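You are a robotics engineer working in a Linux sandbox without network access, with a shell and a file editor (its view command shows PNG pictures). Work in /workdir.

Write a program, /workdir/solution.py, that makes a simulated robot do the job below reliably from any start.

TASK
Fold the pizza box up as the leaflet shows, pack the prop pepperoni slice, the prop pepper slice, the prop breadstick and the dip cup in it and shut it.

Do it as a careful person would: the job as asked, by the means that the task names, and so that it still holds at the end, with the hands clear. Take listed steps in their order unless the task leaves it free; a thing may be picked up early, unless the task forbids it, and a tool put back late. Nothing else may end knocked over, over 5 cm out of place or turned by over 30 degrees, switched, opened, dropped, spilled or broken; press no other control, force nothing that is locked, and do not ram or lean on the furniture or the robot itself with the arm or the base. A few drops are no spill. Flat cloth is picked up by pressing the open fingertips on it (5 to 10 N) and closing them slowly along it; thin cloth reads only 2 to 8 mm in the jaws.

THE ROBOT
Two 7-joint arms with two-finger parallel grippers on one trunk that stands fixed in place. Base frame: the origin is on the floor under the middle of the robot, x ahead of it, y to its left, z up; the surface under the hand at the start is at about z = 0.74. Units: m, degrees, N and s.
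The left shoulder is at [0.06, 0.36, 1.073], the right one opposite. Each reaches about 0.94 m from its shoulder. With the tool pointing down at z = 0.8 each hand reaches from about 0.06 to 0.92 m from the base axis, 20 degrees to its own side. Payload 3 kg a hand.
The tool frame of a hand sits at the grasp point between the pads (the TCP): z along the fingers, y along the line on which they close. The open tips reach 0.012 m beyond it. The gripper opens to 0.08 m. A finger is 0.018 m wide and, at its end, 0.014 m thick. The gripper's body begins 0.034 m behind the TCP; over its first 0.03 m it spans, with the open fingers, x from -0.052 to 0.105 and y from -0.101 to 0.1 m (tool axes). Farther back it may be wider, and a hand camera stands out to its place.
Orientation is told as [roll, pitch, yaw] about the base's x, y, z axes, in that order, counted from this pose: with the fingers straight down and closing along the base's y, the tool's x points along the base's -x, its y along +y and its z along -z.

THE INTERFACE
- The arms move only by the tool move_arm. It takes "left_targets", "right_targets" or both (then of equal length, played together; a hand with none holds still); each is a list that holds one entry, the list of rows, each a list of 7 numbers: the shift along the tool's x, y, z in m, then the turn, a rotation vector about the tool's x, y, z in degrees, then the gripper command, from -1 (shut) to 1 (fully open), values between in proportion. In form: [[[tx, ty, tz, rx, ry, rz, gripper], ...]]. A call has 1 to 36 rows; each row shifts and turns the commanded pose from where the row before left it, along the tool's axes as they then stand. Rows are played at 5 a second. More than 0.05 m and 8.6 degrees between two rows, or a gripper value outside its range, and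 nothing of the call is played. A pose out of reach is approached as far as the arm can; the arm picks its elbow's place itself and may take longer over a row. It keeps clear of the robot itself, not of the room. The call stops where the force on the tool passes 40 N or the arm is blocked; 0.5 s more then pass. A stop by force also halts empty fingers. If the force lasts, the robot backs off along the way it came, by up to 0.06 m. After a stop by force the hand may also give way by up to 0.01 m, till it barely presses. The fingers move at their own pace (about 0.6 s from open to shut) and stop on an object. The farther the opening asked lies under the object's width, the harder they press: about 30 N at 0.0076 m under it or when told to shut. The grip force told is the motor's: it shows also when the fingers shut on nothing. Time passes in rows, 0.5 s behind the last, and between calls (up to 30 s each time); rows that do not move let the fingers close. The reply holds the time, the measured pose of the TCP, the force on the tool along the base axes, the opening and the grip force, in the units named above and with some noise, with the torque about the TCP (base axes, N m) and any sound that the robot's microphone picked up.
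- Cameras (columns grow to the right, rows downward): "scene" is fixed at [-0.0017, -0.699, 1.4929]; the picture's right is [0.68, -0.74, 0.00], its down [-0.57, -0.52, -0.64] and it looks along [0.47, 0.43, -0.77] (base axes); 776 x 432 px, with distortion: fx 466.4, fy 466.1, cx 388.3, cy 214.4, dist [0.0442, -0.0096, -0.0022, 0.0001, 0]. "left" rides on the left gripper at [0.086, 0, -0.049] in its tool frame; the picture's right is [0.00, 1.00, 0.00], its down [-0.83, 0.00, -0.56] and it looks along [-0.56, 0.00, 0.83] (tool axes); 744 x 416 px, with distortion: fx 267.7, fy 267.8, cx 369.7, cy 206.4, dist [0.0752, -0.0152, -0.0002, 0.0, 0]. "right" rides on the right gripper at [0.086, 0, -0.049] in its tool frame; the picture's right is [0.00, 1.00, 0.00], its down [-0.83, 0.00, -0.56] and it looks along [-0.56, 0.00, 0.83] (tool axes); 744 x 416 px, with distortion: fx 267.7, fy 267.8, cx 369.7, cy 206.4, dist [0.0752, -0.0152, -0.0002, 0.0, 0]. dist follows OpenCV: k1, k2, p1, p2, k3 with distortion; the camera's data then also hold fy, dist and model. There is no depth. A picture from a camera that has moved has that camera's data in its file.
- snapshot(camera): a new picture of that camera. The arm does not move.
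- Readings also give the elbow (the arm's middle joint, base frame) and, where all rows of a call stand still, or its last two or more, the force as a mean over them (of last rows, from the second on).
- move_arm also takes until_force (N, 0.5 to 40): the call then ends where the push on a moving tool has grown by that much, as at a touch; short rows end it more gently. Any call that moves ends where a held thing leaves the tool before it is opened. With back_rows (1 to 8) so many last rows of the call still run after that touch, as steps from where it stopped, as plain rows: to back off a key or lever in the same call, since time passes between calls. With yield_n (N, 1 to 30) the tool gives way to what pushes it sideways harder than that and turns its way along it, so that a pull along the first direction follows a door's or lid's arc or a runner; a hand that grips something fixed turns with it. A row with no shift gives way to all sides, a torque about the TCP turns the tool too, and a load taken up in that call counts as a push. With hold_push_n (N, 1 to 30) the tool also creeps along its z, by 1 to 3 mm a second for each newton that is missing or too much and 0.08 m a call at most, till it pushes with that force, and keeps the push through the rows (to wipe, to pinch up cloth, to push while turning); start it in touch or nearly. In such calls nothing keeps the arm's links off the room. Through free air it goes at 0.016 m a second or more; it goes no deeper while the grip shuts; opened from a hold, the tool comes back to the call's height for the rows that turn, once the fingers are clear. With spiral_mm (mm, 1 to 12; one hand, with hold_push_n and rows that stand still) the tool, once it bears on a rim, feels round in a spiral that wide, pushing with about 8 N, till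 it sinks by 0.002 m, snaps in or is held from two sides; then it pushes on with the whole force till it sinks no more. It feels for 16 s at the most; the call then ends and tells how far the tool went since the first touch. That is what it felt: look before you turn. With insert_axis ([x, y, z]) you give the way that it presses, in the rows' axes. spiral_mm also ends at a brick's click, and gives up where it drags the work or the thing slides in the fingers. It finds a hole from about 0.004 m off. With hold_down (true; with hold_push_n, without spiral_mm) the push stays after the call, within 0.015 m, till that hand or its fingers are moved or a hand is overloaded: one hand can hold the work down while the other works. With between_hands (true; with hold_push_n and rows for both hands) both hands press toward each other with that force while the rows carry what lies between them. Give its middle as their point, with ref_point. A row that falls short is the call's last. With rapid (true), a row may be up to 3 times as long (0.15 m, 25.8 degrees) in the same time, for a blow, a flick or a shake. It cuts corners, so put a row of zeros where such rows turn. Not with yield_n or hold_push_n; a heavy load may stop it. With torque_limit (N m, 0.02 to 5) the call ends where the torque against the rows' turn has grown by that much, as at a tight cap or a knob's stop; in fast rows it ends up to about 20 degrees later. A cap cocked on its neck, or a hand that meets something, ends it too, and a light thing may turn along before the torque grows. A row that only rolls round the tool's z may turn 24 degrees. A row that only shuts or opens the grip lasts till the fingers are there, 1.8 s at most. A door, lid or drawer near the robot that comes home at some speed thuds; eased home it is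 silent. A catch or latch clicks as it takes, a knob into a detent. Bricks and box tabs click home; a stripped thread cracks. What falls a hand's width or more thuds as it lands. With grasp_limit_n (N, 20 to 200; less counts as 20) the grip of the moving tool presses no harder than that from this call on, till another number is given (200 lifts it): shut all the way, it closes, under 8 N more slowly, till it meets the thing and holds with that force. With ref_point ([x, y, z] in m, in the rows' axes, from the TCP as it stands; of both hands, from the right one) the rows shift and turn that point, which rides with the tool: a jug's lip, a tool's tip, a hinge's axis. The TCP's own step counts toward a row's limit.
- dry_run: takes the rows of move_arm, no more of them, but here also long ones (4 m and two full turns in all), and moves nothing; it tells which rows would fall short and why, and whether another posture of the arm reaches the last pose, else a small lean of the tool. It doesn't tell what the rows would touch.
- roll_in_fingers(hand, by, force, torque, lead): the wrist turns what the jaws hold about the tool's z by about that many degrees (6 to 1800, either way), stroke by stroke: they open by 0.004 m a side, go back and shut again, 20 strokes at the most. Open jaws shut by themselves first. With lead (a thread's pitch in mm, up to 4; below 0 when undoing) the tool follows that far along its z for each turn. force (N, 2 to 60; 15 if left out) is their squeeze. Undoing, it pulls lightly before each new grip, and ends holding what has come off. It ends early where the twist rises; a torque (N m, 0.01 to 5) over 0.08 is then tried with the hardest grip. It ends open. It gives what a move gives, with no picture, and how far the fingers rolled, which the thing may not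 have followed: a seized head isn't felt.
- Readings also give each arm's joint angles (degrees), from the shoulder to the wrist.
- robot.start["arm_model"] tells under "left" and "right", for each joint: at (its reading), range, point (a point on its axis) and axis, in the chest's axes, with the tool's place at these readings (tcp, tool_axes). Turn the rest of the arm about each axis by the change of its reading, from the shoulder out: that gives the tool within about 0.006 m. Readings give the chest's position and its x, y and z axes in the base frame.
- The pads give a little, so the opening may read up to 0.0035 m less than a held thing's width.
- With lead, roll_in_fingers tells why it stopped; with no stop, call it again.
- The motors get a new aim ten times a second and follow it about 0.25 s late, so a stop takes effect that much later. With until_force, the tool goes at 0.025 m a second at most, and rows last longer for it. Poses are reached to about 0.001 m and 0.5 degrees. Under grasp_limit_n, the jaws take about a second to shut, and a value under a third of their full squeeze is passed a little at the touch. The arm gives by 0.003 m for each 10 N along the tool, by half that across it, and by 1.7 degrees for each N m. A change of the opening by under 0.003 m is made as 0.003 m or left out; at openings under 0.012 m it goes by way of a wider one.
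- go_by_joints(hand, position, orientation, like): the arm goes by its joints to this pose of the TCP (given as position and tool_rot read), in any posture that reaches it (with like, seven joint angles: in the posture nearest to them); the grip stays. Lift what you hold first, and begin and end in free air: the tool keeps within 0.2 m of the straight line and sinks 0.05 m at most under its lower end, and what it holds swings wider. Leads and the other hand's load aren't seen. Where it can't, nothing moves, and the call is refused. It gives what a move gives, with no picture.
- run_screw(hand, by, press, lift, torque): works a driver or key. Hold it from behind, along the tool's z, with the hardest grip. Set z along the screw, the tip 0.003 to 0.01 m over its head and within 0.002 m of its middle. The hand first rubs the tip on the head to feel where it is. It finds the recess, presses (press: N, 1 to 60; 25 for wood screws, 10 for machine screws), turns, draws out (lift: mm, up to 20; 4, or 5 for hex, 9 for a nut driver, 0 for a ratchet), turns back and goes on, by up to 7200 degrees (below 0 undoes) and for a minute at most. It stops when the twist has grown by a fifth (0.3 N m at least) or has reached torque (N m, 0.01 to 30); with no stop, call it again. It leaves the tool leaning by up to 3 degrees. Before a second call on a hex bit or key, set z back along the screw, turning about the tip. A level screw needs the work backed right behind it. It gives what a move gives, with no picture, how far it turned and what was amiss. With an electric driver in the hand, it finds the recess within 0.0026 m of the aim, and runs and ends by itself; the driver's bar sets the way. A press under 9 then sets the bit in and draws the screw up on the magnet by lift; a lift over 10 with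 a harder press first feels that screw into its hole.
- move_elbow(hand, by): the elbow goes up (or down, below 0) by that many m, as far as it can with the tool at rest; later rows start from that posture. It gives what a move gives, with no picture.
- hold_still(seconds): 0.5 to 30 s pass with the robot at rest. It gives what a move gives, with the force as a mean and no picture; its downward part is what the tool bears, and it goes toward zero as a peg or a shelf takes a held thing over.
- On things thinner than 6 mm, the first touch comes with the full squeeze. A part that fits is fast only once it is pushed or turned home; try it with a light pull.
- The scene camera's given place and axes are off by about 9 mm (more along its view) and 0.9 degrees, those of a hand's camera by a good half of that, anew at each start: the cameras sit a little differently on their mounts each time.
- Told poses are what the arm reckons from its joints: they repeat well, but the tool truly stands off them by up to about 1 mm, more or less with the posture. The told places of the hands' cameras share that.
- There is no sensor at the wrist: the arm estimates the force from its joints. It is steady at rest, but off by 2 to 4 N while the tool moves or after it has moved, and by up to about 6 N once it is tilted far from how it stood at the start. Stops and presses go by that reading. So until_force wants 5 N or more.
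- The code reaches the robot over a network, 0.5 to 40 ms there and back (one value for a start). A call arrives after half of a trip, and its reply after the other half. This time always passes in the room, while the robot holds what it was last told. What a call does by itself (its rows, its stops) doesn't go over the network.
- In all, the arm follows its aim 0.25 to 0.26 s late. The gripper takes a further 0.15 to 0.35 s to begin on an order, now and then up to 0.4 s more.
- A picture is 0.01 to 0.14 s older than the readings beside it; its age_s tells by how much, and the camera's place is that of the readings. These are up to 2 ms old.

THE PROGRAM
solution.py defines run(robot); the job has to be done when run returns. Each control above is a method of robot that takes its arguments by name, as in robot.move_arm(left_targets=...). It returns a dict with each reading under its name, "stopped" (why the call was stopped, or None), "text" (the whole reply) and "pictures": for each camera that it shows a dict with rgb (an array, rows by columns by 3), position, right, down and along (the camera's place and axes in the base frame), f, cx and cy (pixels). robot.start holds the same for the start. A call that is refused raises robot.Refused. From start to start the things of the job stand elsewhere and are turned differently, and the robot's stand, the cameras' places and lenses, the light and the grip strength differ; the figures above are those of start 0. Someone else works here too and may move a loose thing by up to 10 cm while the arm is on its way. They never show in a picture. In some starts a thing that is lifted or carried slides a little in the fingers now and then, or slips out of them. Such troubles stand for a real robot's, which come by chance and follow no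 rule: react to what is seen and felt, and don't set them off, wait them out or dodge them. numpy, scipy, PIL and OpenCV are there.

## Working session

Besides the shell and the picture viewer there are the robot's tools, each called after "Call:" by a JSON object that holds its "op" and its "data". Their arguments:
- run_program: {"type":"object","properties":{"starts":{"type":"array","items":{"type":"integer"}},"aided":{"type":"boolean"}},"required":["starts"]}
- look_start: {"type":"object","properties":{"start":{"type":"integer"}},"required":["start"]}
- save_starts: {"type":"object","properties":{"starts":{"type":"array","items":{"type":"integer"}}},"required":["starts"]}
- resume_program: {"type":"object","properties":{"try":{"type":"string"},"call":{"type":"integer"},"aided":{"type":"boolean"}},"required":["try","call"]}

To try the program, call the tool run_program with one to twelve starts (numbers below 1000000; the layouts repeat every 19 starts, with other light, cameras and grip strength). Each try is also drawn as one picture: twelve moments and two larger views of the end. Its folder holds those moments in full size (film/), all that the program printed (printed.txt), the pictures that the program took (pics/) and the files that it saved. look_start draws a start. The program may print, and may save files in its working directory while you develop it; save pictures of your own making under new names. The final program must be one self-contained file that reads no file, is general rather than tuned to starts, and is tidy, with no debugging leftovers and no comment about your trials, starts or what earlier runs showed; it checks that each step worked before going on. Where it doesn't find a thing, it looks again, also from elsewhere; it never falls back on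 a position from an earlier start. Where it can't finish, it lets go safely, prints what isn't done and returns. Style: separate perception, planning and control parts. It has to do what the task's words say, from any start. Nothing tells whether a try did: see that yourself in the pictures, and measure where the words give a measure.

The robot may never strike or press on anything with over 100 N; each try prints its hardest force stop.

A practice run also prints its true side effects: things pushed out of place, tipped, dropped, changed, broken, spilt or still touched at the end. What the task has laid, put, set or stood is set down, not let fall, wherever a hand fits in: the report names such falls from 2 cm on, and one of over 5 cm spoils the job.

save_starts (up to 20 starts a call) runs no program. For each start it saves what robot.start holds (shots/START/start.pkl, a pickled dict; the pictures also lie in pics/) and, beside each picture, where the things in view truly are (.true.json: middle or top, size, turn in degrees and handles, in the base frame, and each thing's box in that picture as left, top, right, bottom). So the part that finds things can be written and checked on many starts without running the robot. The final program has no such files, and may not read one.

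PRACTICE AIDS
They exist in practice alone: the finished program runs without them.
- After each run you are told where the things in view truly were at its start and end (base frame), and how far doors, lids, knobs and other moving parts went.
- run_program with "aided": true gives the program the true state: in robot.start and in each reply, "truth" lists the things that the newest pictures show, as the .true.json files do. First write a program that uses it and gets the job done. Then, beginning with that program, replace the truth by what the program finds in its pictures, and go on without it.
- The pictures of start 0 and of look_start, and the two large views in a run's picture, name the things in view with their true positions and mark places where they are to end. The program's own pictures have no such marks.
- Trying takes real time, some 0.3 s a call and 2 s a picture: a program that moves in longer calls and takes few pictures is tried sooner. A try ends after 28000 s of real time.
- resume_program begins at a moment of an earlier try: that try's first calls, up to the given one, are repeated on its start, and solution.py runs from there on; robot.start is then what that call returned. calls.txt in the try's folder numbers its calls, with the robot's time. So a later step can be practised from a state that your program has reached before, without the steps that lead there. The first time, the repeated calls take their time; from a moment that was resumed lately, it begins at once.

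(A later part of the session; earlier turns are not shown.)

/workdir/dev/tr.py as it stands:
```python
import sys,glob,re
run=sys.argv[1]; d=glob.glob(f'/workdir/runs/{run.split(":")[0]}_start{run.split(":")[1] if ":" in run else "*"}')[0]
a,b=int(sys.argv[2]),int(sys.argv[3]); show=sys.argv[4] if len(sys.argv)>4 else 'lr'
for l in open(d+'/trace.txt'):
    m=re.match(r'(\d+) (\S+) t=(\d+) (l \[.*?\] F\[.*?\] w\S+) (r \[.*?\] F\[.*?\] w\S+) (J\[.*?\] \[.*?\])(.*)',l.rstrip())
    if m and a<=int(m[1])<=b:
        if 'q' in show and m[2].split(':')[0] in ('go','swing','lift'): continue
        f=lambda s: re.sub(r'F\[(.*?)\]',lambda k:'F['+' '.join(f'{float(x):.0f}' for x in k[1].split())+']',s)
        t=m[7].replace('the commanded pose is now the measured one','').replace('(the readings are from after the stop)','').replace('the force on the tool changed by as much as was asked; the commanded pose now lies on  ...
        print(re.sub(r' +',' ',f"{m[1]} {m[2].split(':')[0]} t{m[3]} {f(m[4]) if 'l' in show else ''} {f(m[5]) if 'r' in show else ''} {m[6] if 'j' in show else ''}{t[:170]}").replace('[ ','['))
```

```bash
cd /workdir; cat src/b_perception.py
```

```text
# ======================================================================================
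# Perception
# ======================================================================================

TABLE_TINT = -0.15      # log(blue / red), counted from the table's, above which a pixel is table
FOOD_TINT = -0.62       # ... below which it is one of the coloured props
PEPPER_GREEN = -0.52    # log(green / red), counted likewise, that most of the pepper topping exceeds
MOUNT_SPREAD = np.array([3.5, 3.5, 3.5, 0.4, 0.4, 0.4])


class View:
    """A picture of a hand camera. mount is that camera's error of place and axes, shared by its views."""

    def __init__(self, hand, picture, mount, fingers):
        self.hand, self.mount = hand, mount
        self.told_position = np.asarray(picture['position']) * 1000 - TABLE_ORIGIN
        told = np.column_stack([picture['right'], picture['down'], picture['along']])
        self.told_axes = Rotation.from_matrix(told).as_matrix()
        self.focal = np.array([picture['f'], picture.get('fy', picture['f'])])
        self.centre = np.array([picture['cx'], picture['cy']])
        self.distortion = picture.get('dist', np.zeros(5))
        rgb = np.float32(picture['rgb'])
        self.red = rgb[..., 0].copy()
        self.usable = np.ones(self.red.shape, np.float32)
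        for finger in fingers:
            outline = cv2.convexHull(np.int32(self.project(finger)))
            cv2.fillConvexPoly(self.usable, outline, 0)
        soft = cv2.blur(rgb, (3, 3)) + 4
        tint, greenness = np.log(soft[..., 2] / soft[..., 0]), np.log(soft[..., 1] / soft[..., 0])
        table = (self.usable > 0) & (tint > np.percentile(tint[self.usable > 0], 98) - 0.12)
        self.tint, self.greenness = tint - np.median(tint[table]), greenness - np.median(greenness[table])

    @property
    def position(self):
        return self.told_position + self.told_axes @ self.mount[:3]

    @property
    def axes(self):
        return self.told_axes @ cv2.Rodrigues(np.radians(self.mount[3:]))[0]

    def project(self, points):
        """Pixels of points of the table frame; far outside the picture for points behind the lens."""
        local = (points - self.position) @ self.axes
        depth = np.maximum(local[..., 2], 1e-3)
        x, y = local[..., 0] / depth, local[..., 1] / depth
        r = np.minimum(x * x + y * y, 3.5)
        k1, k2, p1, p2, k3 = self.distortion
        scale = 1 + r * (k1 + r * (k2 + r * k3))
        x, y = np.clip(x, -9, 9), np.clip(y, -9, 9)
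        bent = np.stack([x * scale + 2 * p1 * x * y + p2 * (r + 2 * x * x),
                         y * scale + p1 * (r + 2 * y * y) + 2 * p2 * x * y], -1)
        return bent * self.focal + self.centre

    def sample(self, image, pixels):
        pixels = np.float32(pixels)
        flat = pixels.reshape(-1, pixels.shape[-2], 2)
        return cv2.remap(image, flat, None, cv2.INTER_LINEAR).reshape(pixels.shape[:-1])

    def from_above(self, grid):
        """The tint, and where it is seen, over a grid on the table."""
        pixels = self.project(raised(grid.points, 0))
        return self.sample(self.tint, pixels), self.sample(self.usable, pixels) > 0.99

    def on_table(self, points):
        """Where points seem to lie on the table, seen from this camera."""
        eye = self.position
        return eye[:2] + (points[:, :2] - eye[:2]) * (eye[2] / np.maximum(eye[2] - points[:, 2:], 30))


class Grid:
    """A square raster on the table: columns along x, rows along y."""

    def __init__(self, middle, reach, step):
        self.step = step
        ticks = step * np.arange(-int(reach / step), int(reach / step) + 1)
        self.points = np.stack(np.meshgrid(ticks + middle[0], ticks + middle[1]), -1)
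        self.shape = self.points.shape[:2]

    def cells(self, points):
        return (np.asarray(points)[..., :2] - self.points[0, 0]) / self.step

    def places(self, cells):
        return cells * self.step + self.points[0, 0]

    def paint(self, shapes):
        """Mask of the convex hulls of these sets of points."""
        mask = np.zeros(self.shape, np.uint8)
        for shape in shapes:
            cv2.fillConvexPoly(mask, cv2.convexHull(np.int32(self.cells(shape) * 16)), 1, shift=4)
        return mask

    def grown(self, mask, by):
        size = 2 * int(round(by / self.step)) + 1
        return cv2.dilate(np.uint8(mask), cv2.getStructuringElement(cv2.MORPH_ELLIPSE, (size, size)))

    def distance(self, mask):
        """Distance of each cell from the mask."""
        return cv2.distanceTransform(np.uint8(mask == 0), cv2.DIST_L2, 5) * self.step

    def look_up(self, image, points):
        column, row = np.moveaxis(np.int32(np.round(self.cells(points))), -1, 0)
        return image[np.clip(row, 0, self.shape[0] - 1), np.clip(column, 0, self.shape[1] - 1)]


# --- The box: its outline is searched from above, then its edges are fitted ---------------

class EdgeModel:
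    """Points along the edges of the panels, and the planes that bound each panel."""

    def __init__(self, spacing=9.0):
        points, tangents, owners = [], [], []
        self.planes = np.zeros((len(PANELS), 9, 4))
        self.planes[..., 3] = 1
        self.white = np.ones((len(PANELS), 9), bool)
        for i, (name, panel) in enumerate(PANELS.items()):
            self.planes[i, :2] = [(0, 0, 1, CARD), (0, 0, -1, 0)]
            joined = [panel] * bool(panel.parent) + [p for p in PANELS.values() if p.parent == name]
            for k, (a, b) in enumerate(zip(panel.outline, np.roll(panel.outline, -1, 0))):
                tangent = raised(unit(b - a), 0)
                normal = np.cross(tangent, Z)
                self.planes[i, 2 + k] = (*normal, normal[:2] @ a)
                self.white[i, 2 + k] = any(np.abs((np.array([a, b]) - p.crease[:2]) @ p.outward[:2]).max() < 0.1
                                           for p in joined)
                count = int(np.linalg.norm(b - a) / spacing)
                for share in (np.arange(count) + 0.5) / max(count, 1):
                    for z in (0, CARD):
                        points.append(raised(a + share * (b - a), z))
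                        tangents.append(tangent)
                        owners.append(i)
        self.points, self.tangents, self.owners = np.array(points), np.array(tangents), np.array(owners)
        self.carried = {crease: np.array([hangs_on(name, crease) for name in PANELS]) for crease in CREASES}

    def cast(self, axes, origins, eye, targets):
        """What the rays from the eye to the targets meet first: is it the box, is it white, how far."""
        normals = np.einsum('pij,pkj->pki', axes, self.planes[..., :3])
        room = self.planes[..., 3] - np.einsum('pki,pi->pk', normals, eye - origins)
        closing = (np.float32(targets - eye) @ np.float32(normals.reshape(-1, 3).T)).reshape(-1, *room.shape)
        reach = np.float32(room) / np.where(closing == 0, np.float32(1e-9), closing)
        entries = np.where(closing < 0, reach, np.float32(0))
        entry, leaving = entries.max(2), np.where(closing >= 0, reach, np.float32(9)).min(2)
        entry = np.where((entry < leaving) & (entry > 0), entry, np.inf)
        rays, first = np.arange(len(targets)), entry.argmin(1)
        hit = np.isfinite(entry[rays, first])
        return hit, hit & self.white[first, entries[rays, first].argmax(1)], entry[rays, first]

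    def visible(self, view, box, only=None):
        """The edge points that a view should show as white card next to a cut edge or the table."""
        axes, origins = map(np.array, zip(*box.frames().values()))
        chosen = np.ones(len(self.owners), bool) if only is None else self.carried[only][self.owners]
        owners = self.owners[chosen]
        points = np.einsum('nij,nj->ni', axes[owners], self.points[chosen]) + origins[owners]
        tangents = np.einsum('nij,nj->ni', axes[owners], self.tangents[chosen])
        keep = view.sample(view.usable, view.project(points)[:, None] + SURROUND).min(1) > 0.99
        owners, points, tangents = owners[keep], points[keep], tangents[keep]
        if not len(points):
            return None
        eye = view.position
        across = unit(np.cross(points - eye, tangents))
        pixel = ((points - eye) @ view.axes[:, 2] / view.focal[0])[:, None] * across
        offsets = np.array([-2.0, -0.1, 0.1, 0.8, -0.8, 2.0])[:, None, None]
        hit, white, depth = (a.reshape(len(offsets), -1) for a in
                             self.cast(axes, origins, eye, (points + offsets * pixel).reshape(-1, 3)))
        forward = white[0] & white[1] & ~white[2] & ~white[3]
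        backward = white[5] & white[2] & ~white[1] & ~white[4]
        keep = (forward | backward) & (np.minimum(depth[1], depth[2]) > 0.985)
        if not keep.any():
            return None
        outward = np.where(forward[:, None], across, -across)[keep]
        points, pixels = points[keep], view.project(points[keep])
        along = unit(view.project(points + tangents[keep]) - pixels)
        normals = along[:, ::-1] * [1, -1]
        normals *= np.sign(np.sum(normals * (view.project(points + outward) - pixels), 1))[:, None]
        return Edges(owners[keep], points, pixels, normals, ~np.where(forward, hit[5], hit[0])[keep])


Edges = namedtuple('Edges', 'owners points pixels normals on_table')
SURROUND = np.array([(-4, -4), (-4, 4), (4, -4), (4, 4)])
EDGES = EdgeModel()


def measure_edges(view, edges, reach):
    """For each edge point: how many pixels out a step from bright to dark lies, and whether there is one."""
    steps = np.arange(-reach - 3, reach + 3.1, 0.5)
    lines = edges.pixels[:, None] + steps[:, None] * edges.normals[:, None]
    aside = edges.normals[:, None, ::-1] * [1, -1]
    red = np.mean([view.sample(view.red, lines + k * aside) for k in (-2, -1, 0, 1, 2)], 0)
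    table = view.sample(view.tint, lines) > TABLE_TINT
    drop = red[:, 4:-8] - red[:, 8:-4]
    contrast = drop / (red[:, 4:-8] + 10)
    good = (contrast > 0.1) & ~table[:, :-12]
    good[:, 1:-1] &= (drop[:, 1:-1] >= drop[:, :-2]) & (drop[:, 1:-1] >= drop[:, 2:])
    good[:, [0, -1]] = False
    if reach > 4:
        good &= table[:, 12:] | ~edges.on_table[:, None]
    offsets = steps[6:-6]
    merit = good * np.minimum(contrast, 0.3) * np.exp(-0.5 * (offsets / reach) ** 2)
    rows, best = np.arange(len(merit)), np.clip(merit.argmax(1), 1, len(offsets) - 2)
    before, peak, after = (drop[rows, best + k] for k in (-1, 0, 1))
    fine = 0.25 * (after - before) / np.maximum(2 * peak - before - after, 1e-3)
    return offsets[best] + np.clip(fine, -0.5, 0.5), merit.max(1) > 0


def edge_slopes(view, box, edges, creases):
    """How the edge points move across the picture with the box's pose, its creases and the camera's mount."""
    pull = np.stack([np.sum((view.project(edges.points + 0.1 * axis) - edges.pixels) * edges.normals, 1) / 0.1
                     for axis in (X, Y, Z)], 1)
    frames = box.frames()
    columns = [pull[:, 0], pull[:, 1], np.radians(np.cross(edges.points - box.origin, pull)[:, 2])]
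    for name in creases:
        axes, origin = frames[name]
        lever = edges.points - (axes @ PANELS[name].crease + origin)
        torque = np.cross(lever, pull) @ (axes @ np.cross(PANELS[name].outward, Z))
        columns.append(np.radians(torque) * EDGES.carried[name][edges.owners])
    mount = np.zeros((len(pull), len(HANDS), 6))
    mount[:, HANDS.index(view.hand)] = -np.hstack([
        pull @ view.axes, np.radians(np.cross(edges.points - view.position, pull)) @ view.axes])
    return np.hstack([np.stack(columns, 1), mount.reshape(len(pull), -1)])


def fit_box(views, box, creases=(), reaches=(8, 5, 3, 2, 2), mounts=None):
    """Fit the box's pose and these creases to the pictures; given the mounts, correct those as well.

    Returns the box and the share of its expected edge points that were found.
    """
    first, share = box, 0.0
    for reach in reaches:
        slopes, offsets, expected = [], [], 0
        for view in views:
            edges = EDGES.visible(view, box)
            if edges:
                offset, found = measure_edges(view, edges, reach)
                slopes.append(edge_slopes(view, box, edges, creases)[found])
                offsets.append(offset[found])
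                expected += len(found)
        if sum(map(len, offsets)) < 20:
            return first, 0.0
        slopes, offsets = np.vstack(slopes), np.concatenate(offsets)
        drift = [*(box.pose - first.pose), *(box.angles[c] - first.angles[c] for c in creases)]
        spread = [30, 30, 10] + [4] * len(creases)
        if mounts is None:
            slopes = slopes[:, :len(drift)]
        else:
            drift, spread = drift + [*mounts.ravel()], spread + [*MOUNT_SPREAD] * len(HANDS)
        stiffness = 1 / np.square(spread)
        step = np.zeros(len(drift))
        for scale in (reach, reach / 2, reach / 4, reach / 4):
            weights = 1 / (1 + ((offsets - slopes @ step) / scale) ** 2)
            step = np.linalg.solve(slopes.T * weights @ slopes + np.diag(stiffness),
                                   slopes.T @ (weights * offsets) - stiffness * drift)
        share = np.sum(np.abs(offsets - slopes @ step) < 1.3) / expected
        box = box.moved_to(box.pose + step[:3]).folded(
            {c: box.angles[c] + d for c, d in zip(creases, step[3:])})
        if mounts is not None:
            mounts += step[-mounts.size:].reshape(mounts.shape)
    return box, share


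def agreement(views, box, only=None):
    """How well the pictures bear out the edges of the box, or of the panels beyond one crease."""
    total = 0.0
    for view in views:
        edges = EDGES.visible(view, box, only)
        if edges:
            offset, found = measure_edges(view, edges, 2.5)
            total += np.sum(found * np.exp(-0.5 * (offset / 1.5) ** 2) - 0.3)
    return total


def covers_table(views, box, only):
    """How much of the panels beyond a crease would stand where the pictures show bare table."""
    points = np.vstack([0.75 * corners + 0.25 * corners.mean(0)
                        for name, corners in zip(PANELS, box.corners()) if hangs_on(name, only)])
    return sum(np.sum((view.sample(view.tint, pixels) > TABLE_TINT) & (view.sample(view.usable, pixels) > 0.99))
               for view in views for pixels in [view.project(points)])


def search_creases(views, box, crease, guesses):
    """The box with the guess (angles by crease, all beyond this one) that suits the pictures clearly best."""
    boxes = [box] + [box.folded(guess) for guess in guesses]
    return max(boxes, key=lambda b: agreement(views, b, crease) - 2 * covers_table(views, b, crease) + 5 * (b is box))


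def search_box(views, box, reach, turns, step=6.0):
    """The place near the box's where its outline best matches what is not table."""
    size = step * int(470 / step)
    area, patch = Grid(box.origin, reach + size, step), Grid(box.origin, size, step)
    seen = [np.float32(np.where(tint > TABLE_TINT, -1, 1) * usable)
            for tint, usable in (view.from_above(area) for view in views)]
    best = (-np.inf, box.pose)
    for angle in turns:
        corners = box.moved_to(box.pose + [0, 0, angle]).corners()
        score = 0
        for view, image in zip(views, seen):
            shape = patch.paint([view.on_table(c) for c in corners])
            core = 1 - patch.grown(1 - shape, 30)
            pattern = np.float32(2.0 * shape - patch.grown(shape, 30) - 0.7 * core)
            score = score + cv2.matchTemplate(image, pattern, cv2.TM_CCORR)
        _, top, _, cell = cv2.minMaxLoc(score)
        shift = (np.array(cell) - (len(score) - 1) / 2) * step
        best = max(best, (top, box.pose + [*shift, angle]), key=lambda b: b[0])
    return box.moved_to(best[1])


# --- The props and the table ------------------------------------------------------------

BEARINGS = np.array([heading(a)[:2] for a in range(0, 360, 3)]).T


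def fit_prop(view, outline, kind, z):
    """Lay the outline of a kind of prop, standing at the height z, over one seen from above."""
    extent = (outline @ BEARINGS).max(0)

    def misfit(guess):
        swell = guess[3]
        gaps = (view.on_table(prop_hull(Prop(kind, guess[:3], 0), z)) @ BEARINGS).max(0) + swell - extent
        return np.append(gaps, 5 * swell)

    middle, _, angle = cv2.minAreaRect(np.float32(outline))
    best = min((least_squares(misfit, [*middle, angle + extra, 0], max_nfev=20) for extra in (0, 90)),
               key=lambda fit: fit.cost)
    return Prop(kind, best.x[:3], np.sqrt(np.mean(best.fun ** 2)))


def name_slice(view, prop, z):
    """Tell the slices apart by their topping: green rings or red discs."""
    topping = np.array([(x, y, z + 16) for x in np.arange(-20, 21, 1.0) for y in np.arange(-29, 30, 1.0)])
    pixels = view.project(topping @ turn(Z, prop.pose[2]).T + raised(prop.pose[:2], 0))
    green = np.percentile(view.sample(view.greenness, pixels), 25) > PEPPER_GREEN
    return prop._replace(kind='pepper slice' if green else 'pepperoni slice')


def find_props(view, grid, box, within=None, z=0.0):
    """The props that a view shows whole on a grid, inside the mask within."""
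    tint, usable = view.from_above(grid)
    if within is not None:
        usable &= within
    food = usable & (tint < FOOD_TINT)
    card = grid.grown(grid.paint([view.on_table(c) for c in box.corners()]), 6) > 0
    pale = usable & (tint < TABLE_TINT) & ~card & (grid.grown(food, 5) == 0)
    props = []
    for kinds, mask in ((('pepper slice', 'breadstick'), food), (('dip cup',), pale)):
        mask = cv2.morphologyEx(np.uint8(mask), cv2.MORPH_OPEN, np.ones((5, 5), np.uint8))
        for contour in cv2.findContours(mask, cv2.RETR_EXTERNAL, cv2.CHAIN_APPROX_NONE)[0]:
            if not 1100 < cv2.contourArea(contour) * grid.step ** 2 < 12000:
                continue
            outline = grid.places(contour[:, 0])
            blob = grid.paint([outline])
            ring = grid.grown(blob, 8) > grid.grown(blob, 4)
            if not usable[ring].all() or np.mean(((tint > TABLE_TINT) | card)[ring]) < 0.6:
                continue
            prop = min((fit_prop(view, outline, kind, z) for kind in kinds), key=lambda p: p.misfit)
            if prop.misfit < 2.5:
                props.append(name_slice(view, prop, z) if 'slice' in prop.kind else prop)
    return props


def best_sightings(views, grid, box, within):
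    """Each kind of prop that the views show, as its steepest and cleanest view has it."""
    sightings = [(np.linalg.norm(view.position[:2] - prop.pose[:2]) + 150 * prop.misfit, prop)
                 for view in views for prop in find_props(view, grid, box, within)]
    props = {}
    for _, prop in sorted(sightings, key=lambda sighting: sighting[0]):
        if all(np.linalg.norm(prop.pose[:2] - other.pose[:2]) > 25 for other in props.values()):
            props.setdefault(prop.kind, prop)
    return props


class Table:
    """The table top as a map: how far each place is from its edge and from things that stay on it."""

    def __init__(self, views, box):
        self.grid = grid = Grid((550, -100), 800, 4.0)
        above = [view.from_above(grid) for view in views]
        bare = np.uint8(np.any([usable & (tint > TABLE_TINT) for tint, usable in above], 0))
        bare = cv2.morphologyEx(bare, cv2.MORPH_OPEN, np.ones((3, 3), np.uint8))
        blank = grid.grown(grid.paint(box.corners()), 12)
        contours = cv2.findContours(bare | blank, cv2.RETR_EXTERNAL, cv2.CHAIN_APPROX_SIMPLE)[0]
        self.outline = grid.places(cv2.convexHull(max(contours, key=cv2.contourArea))[:, 0])
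        top = grid.paint([self.outline])
        self.from_edge = grid.distance(1 - top)
        covered = np.uint8((self.from_edge > 12) & (bare == 0) & (blank == 0))
        covered = cv2.morphologyEx(covered, cv2.MORPH_OPEN, np.ones((23, 23), np.uint8))
        self.fixed = covered & np.any([usable for _, usable in above], 0)
        self.from_fixed = grid.distance(self.fixed)

    def edge_room(self, points):
        return self.grid.look_up(self.from_edge, points)

    def fixed_room(self, points):
        """Distance of points from the leaflet, which stands like a tent and leans away from the robot."""
        return self.grid.look_up(self.from_fixed, points - 0.3 * points[..., 2:] * X)
```

```bash
cd /workdir; ls runs | tail -5; python dev/tr.py 079:1 875 930 q | cut -c1-260; cat runs/079_start0/looks.txt | cut -c1-200 | head -20
```

```text
077_start3
078_start3
079_start0
079_start1
079_start2
877 hover t887 
880 shut_lid t889 
882 shut_lid t893 dip cup[527 141 16 153]
884 shut_lid t897 Lid=42 Bk=90
886 shut_lid t900 dip cup[527 143 16 153] Lid=71
888 shut_lid t903 Fl=108
890 shut_lid t904 Fl=113 Lid=74
892 shut_lid t905 Lid=77
894 shut_lid t906 Fl=109 Lid=81 Bk=89
896 shut_lid t906 Fl=104 Lid=83
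898 shut_lid t908 Fl=94
900 shut_lid t908 Lid=90 Fl=90
902 shut_lid t910 Bk=90 Lid=92
904 shut_lid t910 
906 shut_lid t921 
908 shut_lid t924 Fl=88 Bk=88
#26 t15 find places 470.0 q0.00 [ 456.1 -196.1  -29.5] err[ 0.6  2.8 -0. ] 
#36 t26  q0.97 [ 455.9 -196.2  -29.5] err[ 0.3  2.6 -0.1] 
  park pepperoni [453.7 225.6 161. ]->[314. 224.]
  park breadstic [653.7 164.2 122.4]->[682. 196.]
  park dip cup [371.4 109.1  91.2]->[266. 124.]
#103 t98  q0.97 [ 456.  -196.1  -29.5] err[ 0.5  2.7 -0.1] 
#126 t119  q0.96 [ 482.  -115.9  -22.9] err[ 0.4  2.4 -0. ] 
   SETBACK 134 push:1238 t=127 l [ 233.  -320.6   37.7] F[-1.1  0.1  2.1] w0.0 r [ 399.4 -540.4  300. ] F[-0.7 -2.   0. ] w79.6 J[ 50 56 32 86 -36 48 72] [ 5 -31 -32 150 -18 59 -13] left hand out of r
#151 t139  q0.95 [ 481.9 -116.2  -22.8] err[ 0.3  2.1 -0. ] 
   SETBACK 159 push:1238 t=146 l [ 231.7 -321.3   38.8] F[0.5 2.4 1.3] w0.0 r [ 399.9 -539.9  300.4] F[-2.  -2.2 -0.5] w79.6 J[ 48 57 34 86 -39 49 74] [ 3 -31 -29 150 -17 58 -14] left hand out of reac
#176 t159  q0.96 [ 482.  -116.   -22.9] err[ 0.4  2.3 -0. ] 
   SETBACK 184 push:1238 t=166 l [ 232.8 -321.3   38.9] F[0.7 0.6 1.6] w0.0 r [ 400.1 -539.9  299.8] F[-0.8  0.1  0.5] w79.6 J[ 48 57 35 86 -39 49 73] [ 2 -30 -29 150 -17 58 -14] left hand out of reac
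#201 t179  q0.96 [ 482.1 -116.3  -22.9] err[ 0.5  2.  -0. ] 
   SETBACK 209 push:1238 t=186 l [ 232.9 -321.9   41.1] F[ 1.  -0.1  0.9] w0.0 r [ 400.1 -540.1  299.6] F[-2.2 -0.3  0.9] w79.6 J[ 46 58 38 86 -42 51 75] [ 0 -30 -27 150 -16 58 -15] left hand out of r
#226 t199  q0.96 [ 481.9 -115.9  -22.9] err[ 0.3  2.3 -0. ] 
   SETBACK 234 push:1238 t=209 l [ 233.2 -320.7   37.5] F[0.5 0.3 1.4] w0.0 r [ 399.4 -539.8  300.5] F[-1.4 -1.6 -0.2] w79.6 J[ 44 60 40 85 -45 52 76] [ -2 -30 -26 150 -14 57 -16] left hand out of rea
#251 t222  q0.95 [ 481.9 -116.1  -22.9] err[ 0.3  2.1 -0. ] 
   SETBACK 259 push:1238 t=230 l [ 233.2 -321.1   36.6] F[-0.5  0.3  1. ] w0.0 r [ 400.6 -540.5  299.9] F[ 0.4 -1.2 -0.7] w79.6 J[ 42 62 44 85 -49 54 78] [ -3 -29 -24 150 -14 58 -17] left hand out of 
#276 t244  q0.96 [ 481.9 -116.2  -22.9] err[ 0.3  2.1 -0. ] 
   SETBACK 284 push:1238 t=254 l [ 231.2 -319.6   39.8] F[-0.1 -0.4  1. ] w0.0 r [ 400.1 -540.1  300.2] F[-0.8 -1.3 -0.1] w79.6 J[ 40 63 46 85 -51 55 79] [ -4 -29 -23 150 -13 57 -18] left hand out of 
```

```bash
cd /workdir; python dev/tr.py 079:1 875 930 l r | cut -c1-230; echo; grep -n "shut_lid" runs/078_start3/trace.txt | cut -c1-140 | tail -8
```

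```text
877 hover t887 l [487.9 228.6 139.1] F[-3 -1 -0] w60.0 
880 shut_lid t889 l [488.2 208.2 48.9] F[-3 1 -1] w60.0 
882 shut_lid t893 l [488.5 207.6 48.6] F[-2 0 -1] w60.0 dip cup[527 141 16 153]
884 shut_lid t897 l [488.5 207.9 48.7] F[-3 -0 -1] w60.0 Lid=42 Bk=90
886 shut_lid t900 l [488.5 208.1 48.7] F[-3 1 -1] w60.0 dip cup[527 143 16 153] Lid=71
888 shut_lid t903 l [488.9 188.1 93.1] F[-3 4 -2] w60.0 Fl=108
890 shut_lid t904 l [488.5 188.1 83.2] F[-2 2 -1] w60.0 Fl=113 Lid=74
892 shut_lid t905 l [488.4 189.4 74.1] F[-2 2 -1] w60.0 Lid=77
894 shut_lid t906 l [488.6 191.5 72.1] F[-4 0 -1] w60.0 Fl=109 Lid=81 Bk=89
896 shut_lid t906 l [488.3 194.7 72.1] F[-3 3 -0] w60.0 Fl=104 Lid=83
898 shut_lid t908 l [486.2 278.6 77.7] F[-2 1 -1] w60.0 Fl=94
900 shut_lid t908 l [486.5 278.7 77.8] F[-3 0 -0] w60.0 Lid=90 Fl=90
902 shut_lid t910 l [486.3 278.8 77.9] F[-3 0 -0] w60.0 Bk=90 Lid=92
904 shut_lid t910 l [486.2 278.8 78. ] F[-3 0 -0] w60.0 
906 shut_lid t921 l [486.2 278.8 77.9] F[-3 0 -0] w60.0 
908 shut_lid t924 l [486.5 278.9 77.7] F[-3 1 -0] w60.0 Fl=88 Bk=88
910 go t925 l [486.3 278.9 138.9] F[-2 0 -3] w60.0 
912 go t927 l [486.8 278.9 139. ] F[-4 0 0] w60.0 
914 go t930 l [407.2 234.6 241.5] F[-1 1 -1] w79.9 
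916 swing t932 l [407.2 233.6 240.3] F[-2 1 -1] w79.9 
918 swing t933 l [407.1 233.5 240. ] F[-3 0 0] w79.9 

101:818 shut_lid:1424 t=925 l [485.5 187.3  70.5] F[-0.1  3.3  1.3] w60.0 r [491.9  29.7  73. ] F[ 1.  -0.4  4. ] w59.8 J[ 49 24 -37 141 91 
102:820 shut_lid:1424 t=926 l [485.5 190.8  70.8] F[1.1 1.2 2.1] w60.0 r [491.6  29.   69.8] F[ 1.7 -0.9  1.2] w59.8 J[ 49 24 -37 141 90 56 
103:822 shut_lid:1425 t=927 l [482.2 275.1  76.5] F[-0.2  0.1  1.9] w60.0 r [491.1  30.6  69.3] F[ 1.   0.7 -0.1] w59.8 J[ 41 23 -42 142 82 
104:824 shut_lid:1427 t=928 l [482.3 274.6  76.7] F[ 0.6 -0.4  2.3] w60.0 r [491.1  31.1  66.7] F[-0.1  0.1  2.6] w59.8 J[ 41 23 -42 142 82 
105:826 shut_lid:1427 t=929 l [482.2 274.7  76.7] F[ 0.6 -0.4  2.3] w60.0 r [491.2  32.   65.3] F[0.2 0.5 8.4] w59.8 J[ 41 23 -42 142 82 61 
106:828 shut_lid:1427 t=930 l [482.1 274.7  76.8] F[ 0.6 -0.5  2.2] w60.0 r [491.3  32.1  65.2] F[-3.2 -0.3 16. ] w59.8 J[ 41 23 -42 142 82 
107:830 shut_lid:1428 t=940 l [482.2 274.7  76.7] F[ 0.6 -0.5  2.2] w60.0 r [492.3  32.2  65.3] F[-0.5  0.4 15. ] w59.8 J[ 41 23 -42 142 82 
108:832 shut_lid:1429 t=943 l [482.4 274.5  76.4] F[ 1.5 -0.2  2.1] w60.0 r [492.1 -18.6 209.4] F[ 0.3  3.2 -2.6] w59.8 J[ 41 23 -42 142 82 
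```

```bash
cd /workdir; grep -n "^45[0-9] " runs/079_start1/trace.txt | cut -c1-420 | sed 's/J\[[^]]*\] \[[^]]*\]//' ; echo; python dev/tr.py 079:2 690 745 l | cut -c1-230; cat runs/079_start2/looks.txt | cut -c1-150 | tail -22; cat dev/lay.py; ls dev
```

```text
202:451 roll_front:1363 t=447 l [486.5 -25.4  27.9] F[-2.4 -1.8  4.2] w27.6 r [ 404.3 -171.2   34.2] F[-1.   0.7 -0.3] w2.6  In=56 NFE=90 
203:453 roll_front:1363 t=449 l [486.4 -22.8  26.5] F[-1.2 -0.2  3.8] w23.3 r [ 404.3 -171.4   34.2] F[-0.8  0.5 -1. ] w2.6  In=69 Fr=89 Top=92 FFE=90 stopped in row 3 (left hand): the held thing left the tool; the commanded pose is now the measured one
204:455 let_go:1220 t=450 l [486.2 -23.3  26.8] F[-1.9 -2.3  2.3] w32.4 r [ 404.4 -171.1   34.3] F[-0.8  2.2 -0.1] w2.6  pizza box[ 492 -109    2 -176] In=61 
205:457 let_go:1220 t=452 l [486.6 -22.7  26.9] F[-1.8 -0.1  2.7] w32.4 r [ 404.4 -171.1   34.4] F[-1.1  0.3  0.2] w31.7  pizza box[ 492 -105    1 -176] In=59 
206:459 draw_out:1226 t=454 l [486.6 -21.8 142.5] F[-2.7 -0.4  0.5] w31.7 r [ 404.4 -171.1   34.3] F[-0.7  0.3  0.4] w31.7  pizza box[ 495 -105    1 -178] NS=85 In=34 Top=56 Fr=52 NFE=88 FFE=87 FS=83 

690 set_down t727 l [457. 51.2 22.2] F[-0 -2 2] w59.7 pizza box[489 94 1 -179] pepperoni[455 52 14 -179]
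692 set_down t728 l [456.8 51.5 142.6] F[-0 -2 -1] w59.7 
694 go t729 l [456.8 51.5 142.2] F[-0 -2 -1] w59.7 
696 go t731 l [452.7 232.3 142. ] F[-1 -2 0] w59.7 
698 go t734 l [407.2 231.3 240.7] F[-0 -1 0] w79.5 
702 approach t737 l [675.8 196.9 142.3] F[-0 -0 0] w79.5 
705 pick_up t739 l [672.3 196. 53. ] F[-1 -1 2] w79.5 pepper sl[668 247 11 -180]
707 pick_up t740 l [672.1 197. 21.7] F[-1 -2 1] w79.5 
709 pick_up t747 l [672.1 197.2 21.8] F[-0 -1 0] w0.0 
711 let_go t749 l [672.1 197.2 21.8] F[-1 -1 1] w77.7 
713 draw_out t751 l [672.3 196.9 140.6] F[0 -2 1] w77.7 
715 draw_out t752 l [672.3 316.1 141.6] F[-1 -1 2] w77.7 
717 draw_out t754 l [672.5 317. 141.3] F[-1 -1 1] w77.7 
719 draw_out t755 l [672.5 317. 141.2] F[-0 -1 1] w77.7 
721 go t756 l [672.5 316.8 141.3] F[-0 -1 1] w77.7 
723 go t757 l [672.5 316.9 141.3] F[-1 -1 1] w77.7 
725 go t760 l [405.1 231.9 239.9] F[-0 0 0] w77.7 
729 approach t764 l [671.7 247.5 141. ] F[-1 0 1] w77.7 
732 pick_up t765 l [667.3 247.1 49.7] F[-1 -0 1] w77.7 
734 pick_up t767 l [667.2 247.2 19.3] F[-1 -0 2] w77.7 
736 pick_up t770 l [667.5 247.2 19.4] F[-1 -0 2] w54.5 
738 carry t772 l [667.9 247.4 82.5] F[-1 -1 -1] w54.5 pepper sl[668 247 74 -179]
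740 carry t775 l [453.7 131. 83.1] F[0 1 1] w54.5 pepper sl[454 131 75 -179]
742 set_down t778 l [453.3 131.7 22.6] F[-1 -1 0] w54.5 pepper sl[453 132 14 -179] stopped in row 13 (left hand): TOUCH
744 set_down t780 l [453.2 131.7 22.6] F[-1 -1 1] w59.7 pizza box[487 94 1 -178]
#128 t108  q0.96 [ 501.5 -110.    -2.1] err[-0.7  2.4  0. ] 
#168 t131  q0.98 [ 501.1 -110.2   -2. ] err[-1.1  2.2  0.1] 
#168 t131 lay  mounts [ 3.9 -5.6 -7.5 -0.2  0.  -0.3 -6.   2.6  6.4 -0.2 -0.1  0.1] q0.98 [ 501.1 -110.2   -2. ] err[-1.1  2.2  0.1] 
#216 t189  q0.86 [ 502.9 -110.3   -1.5] err[-1.1  2.3 -0. ] NS=85/85
#263 t244  q0.82 [ 502.1 -109.3   -0.8] err[-0.9  2.4 -0. ] FS=84/83
#310 t306  q0.83 [ 502.  -109.3   -0.8] err[-0.9  2.3  0.1] NFE=91/88 FFE=88/87
#357 t369  q0.88 [ 501.8 -109.6   -0.7] err[-1.   2.1  0.1] NBE=90/91 FBE=87/88
#446 t438  q0.92 [ 503.  -109.8   -0.9] err[-0.8  1.8 -0. ] Fr=90/90 Top=89/85 In=90/94
#465 t455  q0.87 [494.6  96.8   0. ] err[-0.7  2.1 -0.1] 
#515 t510  q0.92 [494.3  95.7   0. ] err[-1.1  1.1 -0.1] Fl=81/79
#565 t573  q0.89 [493.8  94.5   0.8] err[-0.5  0.2  0.2] NW=94/95
#612 t632  q0.90 [490.7  95.2   1.4] err[-0.6 -0.2  0. ] FW=95/94
#647 t677  q0.89 [490.1  93.7   1.4] err[ -1.1 -11.9   0.7] Bk=42/-0 Lid=12/11
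  park pepperoni [863.5 255.8   2.3]->[810. 276.] left lean w74
#674 t704  q0.85 [490.4  93.6   1.3] err[-0.8 -0.   0. ] 
#701 t734  q0.89 [487.8  93.7   1.4] err[-0.8 -0.   0. ] 
   SETBACK 709 pick_up:1440 t=747 l [672.1 197.2  21.8] F[-0.4 -0.9  0.5] w0.0 r [ 419.3 -288.4  291.9] F[1.  1.3 1.6] w80.0 J[ 8 42 7 106 -9 32 -69] 
#728 t760  q0.90 [487.8  93.4   1.2] err[-0.8 -0.4 -0.2] 
#757 t788  q0.88 [486.4  94.1   1.6] err[-0.8  0.1 -0.1] 
#786 t818  q0.90 [486.5  94.2   1.6] err[-0.7  0.2 -0.1] 
#813 t843  q0.91 [486.4  94.    1.7] err[-0.8 -0.  -0.1] 
#856 t892  q0.83 [486.9  94.    1.7] err[-0.9 -0.1 -0.1] Bk=88/88 Lid=91/92 Fl=75/88 FS=92/89
import json,glob,numpy as np
def things(k):
    th={}
    for f in glob.glob(f'/workdir/shots/{k}/pics/*.true.json'):
        for t in json.load(open(f))['things']: th[t['name']]=t
    return th
if __name__=='__main__':
  for k in range(19):
    th=things(k); b=th['pizza box']; c=np.array(b['centre'][:2]); a=np.radians(b['yaw']-180); B=np.array([[np.cos(a),-np.sin(a)],[np.sin(a),np.cos(a)]])
    P=lambda u,v:c+B@np.array([u,v])/1000
    L=np.array([.06,.36]);R=np.array([.06,-.36]); d=lambda s,p:np.linalg.norm(s-p)
    l=th.get('leaflet')
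    s=f"{k:2d} box {c} yaw {b['yaw']%360:.0f} Lhold {d(L,P(0,70)):.2f} Lpush {d(L,P(-102,80)):.2f} Rfar {d(R,P(102,-80)):.2f}"
    if l: s+=f" leaf {l['centre'][:2]} {l['yaw']:.0f}"
    s+=' props '+' '.join(str(np.round(B.T@(np.array(t['centre'][:2])-c)*1000).astype(int)).replace('  ',' ') for n,t in th.items() if n.startswith(('prop','dip')))
    print(s)
base.py
build.py
e1.py
e10.py
e11.py
e12.py
e2.py
e3.py
e4.py
e5.py
e6.py
e7.py
e8.py
e9.py
e_sides.py
fold.py
gap.py
geo.py
hook.py
kin.py
lay.py
mos.py
ov.py
p_dry.py
p_firm.py
p_lock.py
p_probe.py
p_snap.py
show.py
st.py
t1.py
t2.py
t3.py
t4.py
tab.py
tools.py
tr.py
```

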